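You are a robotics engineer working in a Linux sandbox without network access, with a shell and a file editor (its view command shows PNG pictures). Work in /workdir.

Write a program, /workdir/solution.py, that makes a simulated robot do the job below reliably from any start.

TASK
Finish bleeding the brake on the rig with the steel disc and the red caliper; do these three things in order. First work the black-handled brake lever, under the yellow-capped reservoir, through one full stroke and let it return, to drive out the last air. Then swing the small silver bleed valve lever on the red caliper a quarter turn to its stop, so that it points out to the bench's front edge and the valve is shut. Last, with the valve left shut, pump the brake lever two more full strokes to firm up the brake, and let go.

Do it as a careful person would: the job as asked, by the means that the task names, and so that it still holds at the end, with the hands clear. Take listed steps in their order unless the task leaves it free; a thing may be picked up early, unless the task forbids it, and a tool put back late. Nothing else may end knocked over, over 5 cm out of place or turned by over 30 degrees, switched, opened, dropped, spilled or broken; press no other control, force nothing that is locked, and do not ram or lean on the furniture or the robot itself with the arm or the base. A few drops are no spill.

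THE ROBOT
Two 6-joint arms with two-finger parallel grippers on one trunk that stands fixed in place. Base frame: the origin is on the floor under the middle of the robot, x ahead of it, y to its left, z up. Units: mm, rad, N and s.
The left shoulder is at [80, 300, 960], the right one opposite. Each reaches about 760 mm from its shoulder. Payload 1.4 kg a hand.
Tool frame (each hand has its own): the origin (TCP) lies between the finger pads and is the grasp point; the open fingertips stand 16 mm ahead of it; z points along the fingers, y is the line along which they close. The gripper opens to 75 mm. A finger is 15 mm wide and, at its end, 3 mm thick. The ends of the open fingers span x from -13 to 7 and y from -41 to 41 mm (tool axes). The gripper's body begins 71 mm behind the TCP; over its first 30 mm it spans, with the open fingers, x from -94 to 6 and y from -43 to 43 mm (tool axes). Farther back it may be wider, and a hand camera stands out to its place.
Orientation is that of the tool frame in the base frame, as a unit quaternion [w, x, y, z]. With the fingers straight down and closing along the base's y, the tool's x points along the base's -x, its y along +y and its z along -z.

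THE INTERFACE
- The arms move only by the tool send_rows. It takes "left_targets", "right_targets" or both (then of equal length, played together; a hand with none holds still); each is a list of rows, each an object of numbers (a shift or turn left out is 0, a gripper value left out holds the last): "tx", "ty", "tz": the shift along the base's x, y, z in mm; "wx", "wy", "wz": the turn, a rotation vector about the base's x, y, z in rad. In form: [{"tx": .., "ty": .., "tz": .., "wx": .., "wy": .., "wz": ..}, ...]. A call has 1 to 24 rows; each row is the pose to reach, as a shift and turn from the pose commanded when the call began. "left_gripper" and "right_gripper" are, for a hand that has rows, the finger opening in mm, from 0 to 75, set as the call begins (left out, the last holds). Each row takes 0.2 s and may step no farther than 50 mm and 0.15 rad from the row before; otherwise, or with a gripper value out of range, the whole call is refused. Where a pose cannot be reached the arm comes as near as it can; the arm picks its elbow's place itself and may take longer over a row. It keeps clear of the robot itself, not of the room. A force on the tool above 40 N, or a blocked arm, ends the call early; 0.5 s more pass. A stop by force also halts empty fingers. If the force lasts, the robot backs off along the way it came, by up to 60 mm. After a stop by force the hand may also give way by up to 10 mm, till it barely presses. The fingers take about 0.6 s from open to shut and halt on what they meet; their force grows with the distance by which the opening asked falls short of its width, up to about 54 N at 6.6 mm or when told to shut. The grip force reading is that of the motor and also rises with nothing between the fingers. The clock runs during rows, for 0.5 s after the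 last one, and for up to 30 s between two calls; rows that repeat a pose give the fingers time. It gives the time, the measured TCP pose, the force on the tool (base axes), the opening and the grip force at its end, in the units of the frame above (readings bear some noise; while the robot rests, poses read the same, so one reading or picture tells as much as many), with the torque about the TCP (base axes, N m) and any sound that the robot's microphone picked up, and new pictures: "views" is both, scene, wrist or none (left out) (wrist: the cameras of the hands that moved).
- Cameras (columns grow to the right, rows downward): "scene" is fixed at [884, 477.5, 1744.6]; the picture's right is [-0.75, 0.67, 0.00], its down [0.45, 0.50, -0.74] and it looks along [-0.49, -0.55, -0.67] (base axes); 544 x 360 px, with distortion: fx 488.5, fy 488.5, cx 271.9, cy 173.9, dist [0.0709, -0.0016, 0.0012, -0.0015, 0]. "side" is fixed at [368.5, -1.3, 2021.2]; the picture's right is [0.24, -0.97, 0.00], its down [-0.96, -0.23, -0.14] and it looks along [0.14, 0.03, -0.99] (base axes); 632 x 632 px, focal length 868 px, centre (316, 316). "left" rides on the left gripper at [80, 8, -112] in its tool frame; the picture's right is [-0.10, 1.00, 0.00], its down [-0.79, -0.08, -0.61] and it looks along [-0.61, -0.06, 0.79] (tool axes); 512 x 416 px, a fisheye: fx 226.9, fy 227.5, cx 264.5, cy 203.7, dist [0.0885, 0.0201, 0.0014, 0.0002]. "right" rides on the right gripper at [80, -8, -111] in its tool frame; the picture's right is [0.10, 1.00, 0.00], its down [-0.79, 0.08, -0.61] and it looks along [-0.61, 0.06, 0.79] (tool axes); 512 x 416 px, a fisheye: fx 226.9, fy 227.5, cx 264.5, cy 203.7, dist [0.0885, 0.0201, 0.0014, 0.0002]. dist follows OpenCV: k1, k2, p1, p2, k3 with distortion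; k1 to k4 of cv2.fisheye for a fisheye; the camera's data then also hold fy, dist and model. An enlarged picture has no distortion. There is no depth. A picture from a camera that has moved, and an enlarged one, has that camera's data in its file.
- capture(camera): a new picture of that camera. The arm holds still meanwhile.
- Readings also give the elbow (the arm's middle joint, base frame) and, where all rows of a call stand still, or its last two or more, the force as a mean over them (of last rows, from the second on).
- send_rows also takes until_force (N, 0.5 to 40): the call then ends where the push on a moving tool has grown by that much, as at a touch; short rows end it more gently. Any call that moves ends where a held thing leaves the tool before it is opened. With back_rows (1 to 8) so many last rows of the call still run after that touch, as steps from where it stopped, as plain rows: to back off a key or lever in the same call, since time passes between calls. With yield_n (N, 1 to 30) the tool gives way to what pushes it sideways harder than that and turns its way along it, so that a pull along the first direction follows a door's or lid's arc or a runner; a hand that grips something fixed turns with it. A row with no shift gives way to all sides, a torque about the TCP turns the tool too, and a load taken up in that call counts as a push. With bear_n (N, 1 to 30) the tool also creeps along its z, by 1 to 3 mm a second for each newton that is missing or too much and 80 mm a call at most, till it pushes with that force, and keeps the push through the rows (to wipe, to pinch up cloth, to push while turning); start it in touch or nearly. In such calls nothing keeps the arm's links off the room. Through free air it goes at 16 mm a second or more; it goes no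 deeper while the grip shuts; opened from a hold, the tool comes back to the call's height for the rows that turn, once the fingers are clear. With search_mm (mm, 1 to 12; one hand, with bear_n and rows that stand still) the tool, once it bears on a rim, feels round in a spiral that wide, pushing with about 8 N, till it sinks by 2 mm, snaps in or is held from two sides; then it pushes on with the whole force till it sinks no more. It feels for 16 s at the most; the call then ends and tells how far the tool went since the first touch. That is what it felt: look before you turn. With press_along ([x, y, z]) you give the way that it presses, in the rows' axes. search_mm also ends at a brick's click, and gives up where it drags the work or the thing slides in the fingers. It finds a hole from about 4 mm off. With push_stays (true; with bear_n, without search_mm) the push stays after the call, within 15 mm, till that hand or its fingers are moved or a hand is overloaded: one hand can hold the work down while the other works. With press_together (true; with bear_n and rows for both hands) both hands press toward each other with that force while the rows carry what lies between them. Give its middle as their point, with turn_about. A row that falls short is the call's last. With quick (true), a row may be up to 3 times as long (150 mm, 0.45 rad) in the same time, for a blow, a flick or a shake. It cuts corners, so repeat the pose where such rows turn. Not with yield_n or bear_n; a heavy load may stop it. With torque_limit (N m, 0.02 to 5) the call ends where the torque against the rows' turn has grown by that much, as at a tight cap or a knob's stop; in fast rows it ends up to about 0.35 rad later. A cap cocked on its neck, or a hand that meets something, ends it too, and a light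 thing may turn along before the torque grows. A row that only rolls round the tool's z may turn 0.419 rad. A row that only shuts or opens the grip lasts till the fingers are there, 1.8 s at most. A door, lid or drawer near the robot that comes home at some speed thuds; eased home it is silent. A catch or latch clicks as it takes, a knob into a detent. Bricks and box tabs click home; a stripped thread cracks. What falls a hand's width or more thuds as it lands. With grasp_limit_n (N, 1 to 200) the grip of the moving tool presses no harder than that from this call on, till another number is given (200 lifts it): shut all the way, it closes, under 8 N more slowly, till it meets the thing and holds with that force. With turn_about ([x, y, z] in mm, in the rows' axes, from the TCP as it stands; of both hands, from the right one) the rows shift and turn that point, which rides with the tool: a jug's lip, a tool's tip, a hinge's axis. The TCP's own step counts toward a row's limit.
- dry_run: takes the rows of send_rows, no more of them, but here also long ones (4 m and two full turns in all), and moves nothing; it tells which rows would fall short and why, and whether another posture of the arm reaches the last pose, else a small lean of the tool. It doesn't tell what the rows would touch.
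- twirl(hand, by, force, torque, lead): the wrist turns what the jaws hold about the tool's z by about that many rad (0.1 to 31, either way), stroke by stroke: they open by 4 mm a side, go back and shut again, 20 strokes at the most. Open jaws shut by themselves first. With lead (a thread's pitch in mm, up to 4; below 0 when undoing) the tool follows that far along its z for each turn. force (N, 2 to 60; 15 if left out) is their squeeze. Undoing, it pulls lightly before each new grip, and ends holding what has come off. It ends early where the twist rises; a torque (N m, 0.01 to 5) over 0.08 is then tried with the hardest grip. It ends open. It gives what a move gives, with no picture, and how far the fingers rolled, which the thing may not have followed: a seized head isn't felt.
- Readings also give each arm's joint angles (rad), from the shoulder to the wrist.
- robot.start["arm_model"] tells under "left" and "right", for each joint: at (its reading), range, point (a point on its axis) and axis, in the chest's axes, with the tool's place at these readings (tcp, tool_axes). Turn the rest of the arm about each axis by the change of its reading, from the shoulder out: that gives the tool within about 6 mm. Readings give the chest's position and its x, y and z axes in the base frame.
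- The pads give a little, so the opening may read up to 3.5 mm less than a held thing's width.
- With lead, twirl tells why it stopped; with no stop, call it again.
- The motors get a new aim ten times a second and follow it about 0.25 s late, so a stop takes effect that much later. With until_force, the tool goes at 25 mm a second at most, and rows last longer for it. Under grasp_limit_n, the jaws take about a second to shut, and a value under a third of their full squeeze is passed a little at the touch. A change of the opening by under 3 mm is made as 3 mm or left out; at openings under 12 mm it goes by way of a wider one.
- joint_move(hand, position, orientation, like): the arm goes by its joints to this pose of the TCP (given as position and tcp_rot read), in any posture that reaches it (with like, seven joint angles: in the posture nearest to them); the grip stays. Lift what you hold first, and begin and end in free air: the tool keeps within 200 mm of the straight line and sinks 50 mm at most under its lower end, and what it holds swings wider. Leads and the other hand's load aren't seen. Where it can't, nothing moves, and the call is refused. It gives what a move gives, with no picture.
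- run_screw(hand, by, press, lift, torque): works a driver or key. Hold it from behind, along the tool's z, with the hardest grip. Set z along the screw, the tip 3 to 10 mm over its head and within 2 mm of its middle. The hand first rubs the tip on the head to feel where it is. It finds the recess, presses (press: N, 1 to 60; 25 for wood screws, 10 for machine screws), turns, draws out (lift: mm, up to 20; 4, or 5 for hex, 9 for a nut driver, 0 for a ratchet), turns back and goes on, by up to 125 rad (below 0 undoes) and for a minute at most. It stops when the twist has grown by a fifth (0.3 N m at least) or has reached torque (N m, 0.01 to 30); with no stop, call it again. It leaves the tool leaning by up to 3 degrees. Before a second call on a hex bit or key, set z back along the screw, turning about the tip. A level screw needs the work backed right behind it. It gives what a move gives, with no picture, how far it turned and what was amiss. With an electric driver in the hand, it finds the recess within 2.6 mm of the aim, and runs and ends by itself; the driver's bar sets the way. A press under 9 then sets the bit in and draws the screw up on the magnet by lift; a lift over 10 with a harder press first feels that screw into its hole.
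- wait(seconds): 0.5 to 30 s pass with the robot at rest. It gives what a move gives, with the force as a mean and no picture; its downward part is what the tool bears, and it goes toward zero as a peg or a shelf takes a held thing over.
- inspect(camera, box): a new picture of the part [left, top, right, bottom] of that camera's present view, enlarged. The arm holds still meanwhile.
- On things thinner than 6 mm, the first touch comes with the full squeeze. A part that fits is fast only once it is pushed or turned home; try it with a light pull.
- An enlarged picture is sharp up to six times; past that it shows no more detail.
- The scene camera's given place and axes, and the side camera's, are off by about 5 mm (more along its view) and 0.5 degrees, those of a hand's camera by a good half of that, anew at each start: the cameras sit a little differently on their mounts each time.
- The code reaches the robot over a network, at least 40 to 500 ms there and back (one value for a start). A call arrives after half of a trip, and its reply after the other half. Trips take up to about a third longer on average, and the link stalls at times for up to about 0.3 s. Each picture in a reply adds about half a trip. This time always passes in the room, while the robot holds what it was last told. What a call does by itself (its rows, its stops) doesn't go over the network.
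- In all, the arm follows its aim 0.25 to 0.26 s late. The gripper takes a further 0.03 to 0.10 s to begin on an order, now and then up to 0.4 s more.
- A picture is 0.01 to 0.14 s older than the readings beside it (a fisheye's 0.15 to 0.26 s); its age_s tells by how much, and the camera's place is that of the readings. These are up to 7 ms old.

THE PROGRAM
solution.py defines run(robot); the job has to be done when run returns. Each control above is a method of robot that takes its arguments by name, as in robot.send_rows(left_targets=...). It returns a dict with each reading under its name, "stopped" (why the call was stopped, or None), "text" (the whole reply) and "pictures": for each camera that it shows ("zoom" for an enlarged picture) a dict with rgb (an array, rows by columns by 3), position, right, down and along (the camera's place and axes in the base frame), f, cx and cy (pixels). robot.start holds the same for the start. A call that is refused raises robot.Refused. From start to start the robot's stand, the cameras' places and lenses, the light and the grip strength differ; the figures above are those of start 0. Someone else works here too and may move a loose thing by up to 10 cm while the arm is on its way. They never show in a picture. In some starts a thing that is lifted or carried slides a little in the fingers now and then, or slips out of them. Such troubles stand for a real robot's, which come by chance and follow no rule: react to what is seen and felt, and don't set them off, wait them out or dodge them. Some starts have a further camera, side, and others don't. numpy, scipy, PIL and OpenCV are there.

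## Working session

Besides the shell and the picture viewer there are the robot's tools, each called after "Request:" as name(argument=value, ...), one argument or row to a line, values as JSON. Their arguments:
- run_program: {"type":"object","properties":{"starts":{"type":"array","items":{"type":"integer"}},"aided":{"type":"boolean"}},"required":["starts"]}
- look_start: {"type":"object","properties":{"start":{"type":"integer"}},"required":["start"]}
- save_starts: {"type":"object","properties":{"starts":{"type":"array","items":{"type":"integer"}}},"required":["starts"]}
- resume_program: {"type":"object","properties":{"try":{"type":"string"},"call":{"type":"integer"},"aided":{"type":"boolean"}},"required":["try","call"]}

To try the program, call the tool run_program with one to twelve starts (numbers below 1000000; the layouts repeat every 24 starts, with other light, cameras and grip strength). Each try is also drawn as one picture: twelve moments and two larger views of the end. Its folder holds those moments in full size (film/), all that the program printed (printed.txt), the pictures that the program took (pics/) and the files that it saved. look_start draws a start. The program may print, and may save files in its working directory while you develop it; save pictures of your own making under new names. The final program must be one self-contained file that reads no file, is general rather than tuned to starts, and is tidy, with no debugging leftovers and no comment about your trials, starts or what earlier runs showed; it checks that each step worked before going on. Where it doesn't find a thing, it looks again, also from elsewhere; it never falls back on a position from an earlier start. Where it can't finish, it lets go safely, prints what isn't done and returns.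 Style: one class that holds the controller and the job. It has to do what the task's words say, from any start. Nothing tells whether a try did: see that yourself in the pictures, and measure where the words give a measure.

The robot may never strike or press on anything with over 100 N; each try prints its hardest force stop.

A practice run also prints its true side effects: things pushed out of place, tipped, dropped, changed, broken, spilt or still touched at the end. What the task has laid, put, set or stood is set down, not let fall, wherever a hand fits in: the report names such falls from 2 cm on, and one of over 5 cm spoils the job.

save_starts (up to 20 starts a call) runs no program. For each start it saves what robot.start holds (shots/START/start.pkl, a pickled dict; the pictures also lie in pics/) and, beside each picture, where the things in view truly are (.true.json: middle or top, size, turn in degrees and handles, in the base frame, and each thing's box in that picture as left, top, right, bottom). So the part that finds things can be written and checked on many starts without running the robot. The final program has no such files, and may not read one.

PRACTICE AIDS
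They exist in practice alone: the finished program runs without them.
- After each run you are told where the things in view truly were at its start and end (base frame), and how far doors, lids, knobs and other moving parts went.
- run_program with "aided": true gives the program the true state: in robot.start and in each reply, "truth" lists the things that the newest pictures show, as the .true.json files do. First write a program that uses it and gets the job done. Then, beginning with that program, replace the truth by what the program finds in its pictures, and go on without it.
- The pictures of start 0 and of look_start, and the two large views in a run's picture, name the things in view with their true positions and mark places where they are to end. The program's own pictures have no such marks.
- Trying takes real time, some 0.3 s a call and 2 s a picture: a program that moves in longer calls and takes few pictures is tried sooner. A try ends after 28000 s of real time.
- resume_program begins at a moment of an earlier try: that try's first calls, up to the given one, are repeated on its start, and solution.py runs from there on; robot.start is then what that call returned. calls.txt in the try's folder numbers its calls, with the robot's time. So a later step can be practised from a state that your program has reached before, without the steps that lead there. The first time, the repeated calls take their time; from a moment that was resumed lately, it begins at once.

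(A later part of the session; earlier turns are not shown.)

```bash
cd /workdir && OMP_NUM_THREADS=1 OPENBLAS_NUM_THREADS=1 python3 chk.py 021; cmp solution.py final_v2.py && cmp solution.py runs/021_start5001/solution.py && echo same; grep -nE "open\(|pickle|truth|print\(" solution.py; python3 - <<'E'
import glob
from PIL import Image, ImageDraw
ds=sorted(glob.glob('runs/021_start*'))
im=Image.new('RGB',(4*400,3*270))
for i,d in enumerate(ds):
    f=sorted(glob.glob(d+'/film/*'))
    f=[x for x in f if x.endswith(('.png','.jpg'))][-1]
    t=Image.open(d+'/film.png').crop((960,400,1280,600)).resize((400,250))
    im.paste(t,(400*(i%4),270*(i//4)+20)); ImageDraw.Draw(im).text((400*(i%4)+5,270*(i//4)+5),d[9:])
im.save('m.jpg',quality=88)
E
```

```text
021_start105011: L0.3 L0.8 L0.3 L22.8 L22.6 L22.6 L0.3 V0 V0 V0 V90 L0.3 L0.6 L0.1 L22.4 L22.8 L22.8 L22.8 L22.8 L22.6 L0.3
021_start115012: L0.8 L0.6 L0.6 L20.7 L22.1 L22.8 L22.6 L22.8 L0.3 V0 V0 V0 V90 L0.6 L0.6 L0.3 L21.0 L22.6 L22.8 L23.1 L21.7 L22.8 L23.3 L22.8 L0.6
021_start15002: L0.3 L0.6 L0.3 L21.0 L21.9 L22.6 L22.6 L22.8 L0.6 V1 V0 V90 V90 L0.3 L1.0 L0.3 L19.1 L20.2 L21.2 L22.6 L22.6 L23.1 L21.0 L22.1 L22.4 L22.6 L0.6
021_start25003: L0.3 L0.6 L0.3 L21.9 L22.8 L22.8 L22.8 L0.3 V0 V91 V0 V90 L0.3 L0.8 L0.3 L22.4 L22.8 L22.8 L20.0 L21.2 L22.4 L22.8 L22.8 L0.6
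021_start35004: L0.6 L0.6 L0.3 L21.2 L21.7 L22.6 L22.8 L22.8 L0.3 V2 V0 V0 V90 L0.1 L0.6 L0.3 L21.4 L21.7 L22.8 L23.1 L23.1 L22.8 L22.8 L23.1 L0.6
021_start45005: L0.3 L0.3 L0.3 L17.9 L19.3 L20.2 L21.2 L22.1 L22.8 L22.8 L22.8 L0.3 V1 V95 V0 V90 L0.6 L0.6 L0.3 L18.1 L18.4 L19.1 L20.2 L21.4 L22.1 L22.8 L22.6 L20.0 L19.8 L20.5 L21.7 L5.0 L22.6 L22.6 L0.3
021_start5001: L0.1 L0.6 L0.3 L20.2 L22.1 L22.6 L22.6 L0.3 V1 V0 V0 V90 L0.3 L0.6 L0.3 L22.4 L22.8 L22.8 L22.8 L22.8 L23.1 L0.3
021_start55006: L0.6 L0.6 L0.3 L19.3 L20.5 L21.7 L22.4 L22.6 L22.6 L22.6 L0.3 V1 V0 V88 V90 L0.6 L0.8 L0.3 L19.5 L20.2 L21.0 L22.4 L22.6 L22.6 L19.5 L20.5 L21.0 L22.1 L22.6 L22.6 L0.6
021_start65007: L0.3 L0.3 L0.3 L22.8 L22.6 L22.6 L0.3 V1 V0 V0 V90 L0.6 L0.8 L0.3 L20.7 L22.8 L22.8 L22.8 L21.4 L22.8 L22.8 L22.6 L0.6
021_start75008: L0.6 L0.6 L0.1 L21.2 L22.1 L0.3 L22.8 L22.8 L0.6 V1 V0 V0 V90 L0.6 L0.8 L0.3 L22.4 L22.8 L22.6 L22.1 L22.4 L22.6 L0.6
021_start85009: L0.6 L0.3 L0.3 L22.4 L22.6 L23.1 L0.1 V0 V0 V0 V90 L0.3 L0.6 L0.1 L21.9 L22.6 L22.6 L22.6 L22.1 L22.8 L22.6 L22.6 L0.6
021_start95010: L0.6 L0.8 L0.1 L19.1 L20.2 L21.9 L21.9 L1.3 L22.6 L0.3 V2 V0 V92 V90 L0.3 L0.6 L0.3 L20.0 L21.4 L22.4 L22.8 L22.8 L19.8 L21.7 L22.6 L22.6 L22.6 L0.3
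same
155:            print("The brake is bled and its valve is shut.")
157:            print(f"Not done: {'; '.join(name for name, _ in steps)} ({trouble}).")
```

View /workdir/m.jpg

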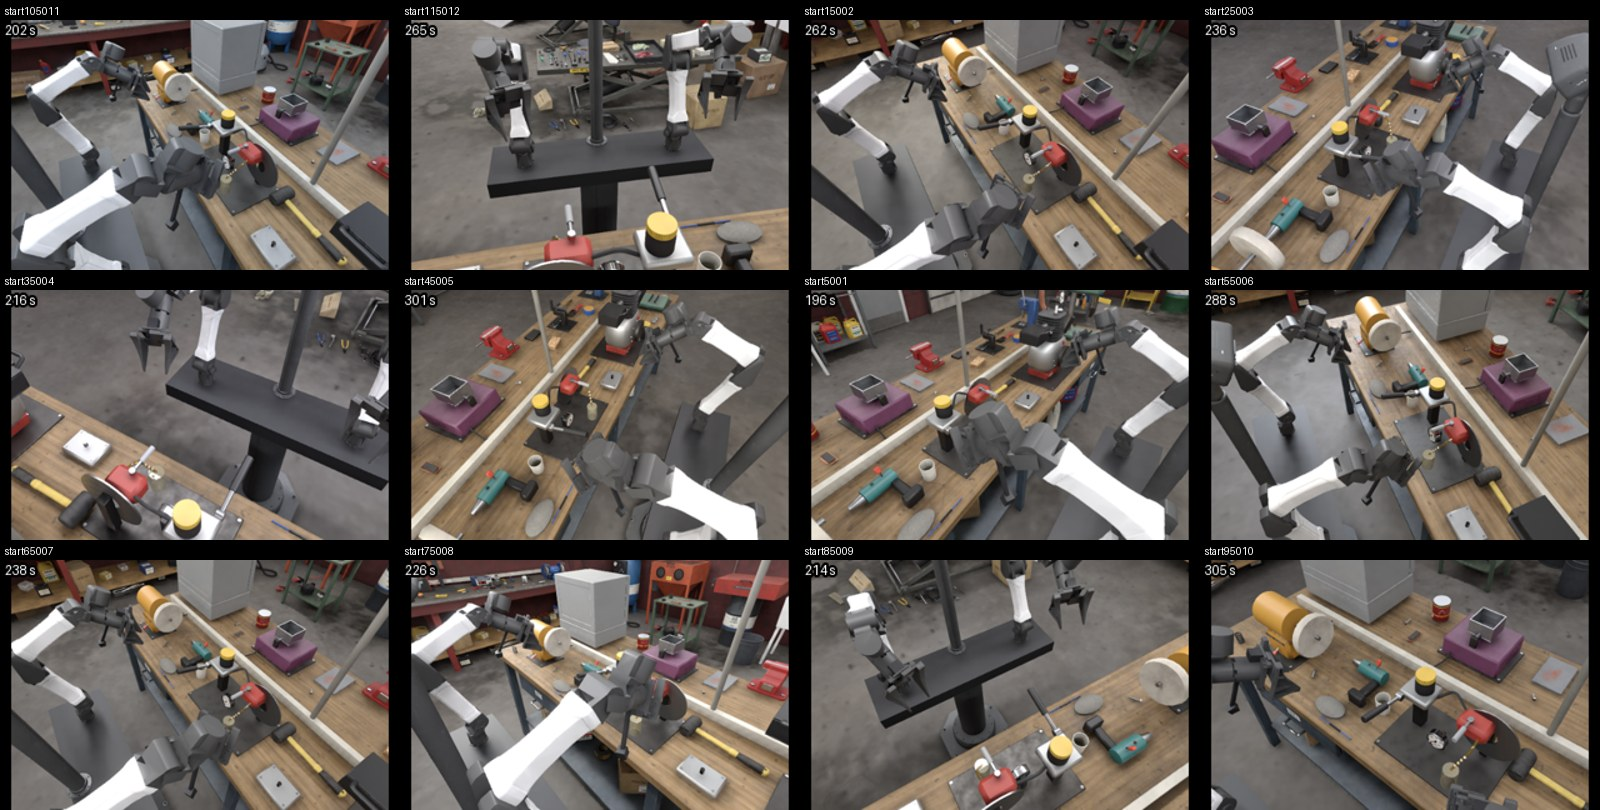

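```bash
cd /workdir && python3 - <<'E'
import glob,os
from PIL import Image, ImageDraw
im=Image.new('RGB',(3*512,3*330))
for r,(n,k) in enumerate(((45005,-4),(75008,5),(95010,7))):
    fs=[f for f in sorted(glob.glob('runs/021_start%d/pics/*.png'%n)) if not os.path.basename(f).startswith('000')]
    for c in range(3):
        f=fs[k-1+c]; im.paste(Image.open(f).crop((0,0,512,330)),(512*c,330*r)); ImageDraw.Draw(im).text((512*c+3,330*r+3),'%d %s'%(n,os.path.basename(f)),fill=(255,255,0))
im.save('m.jpg',quality=88)
E
```

```text
(no output)
```

View /workdir/m.jpg

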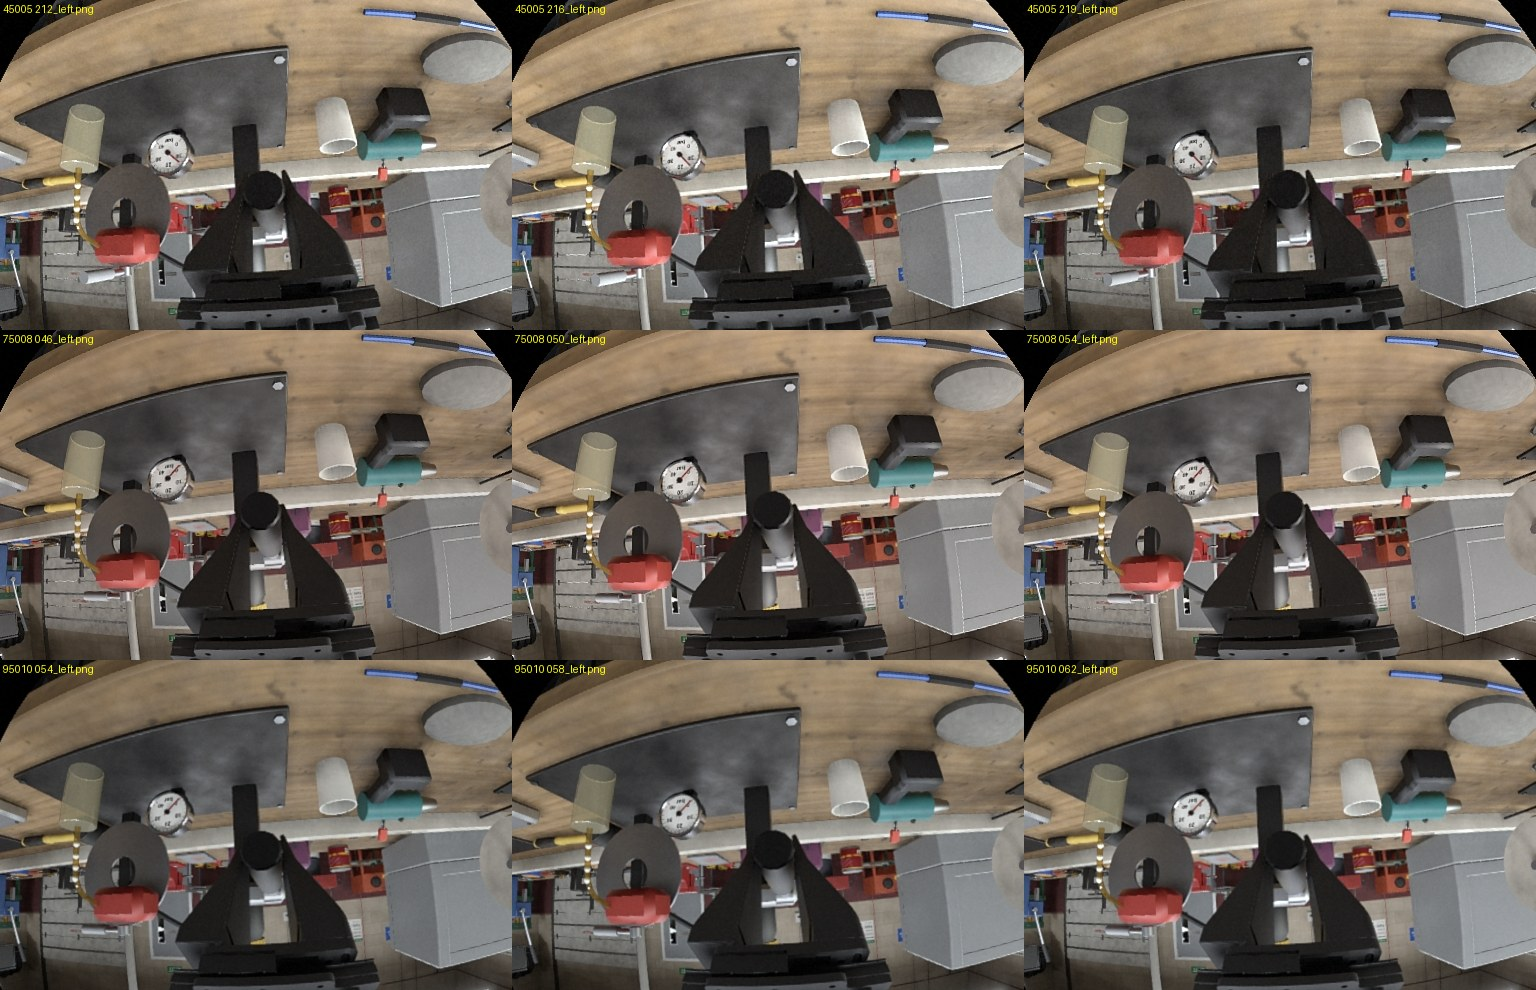

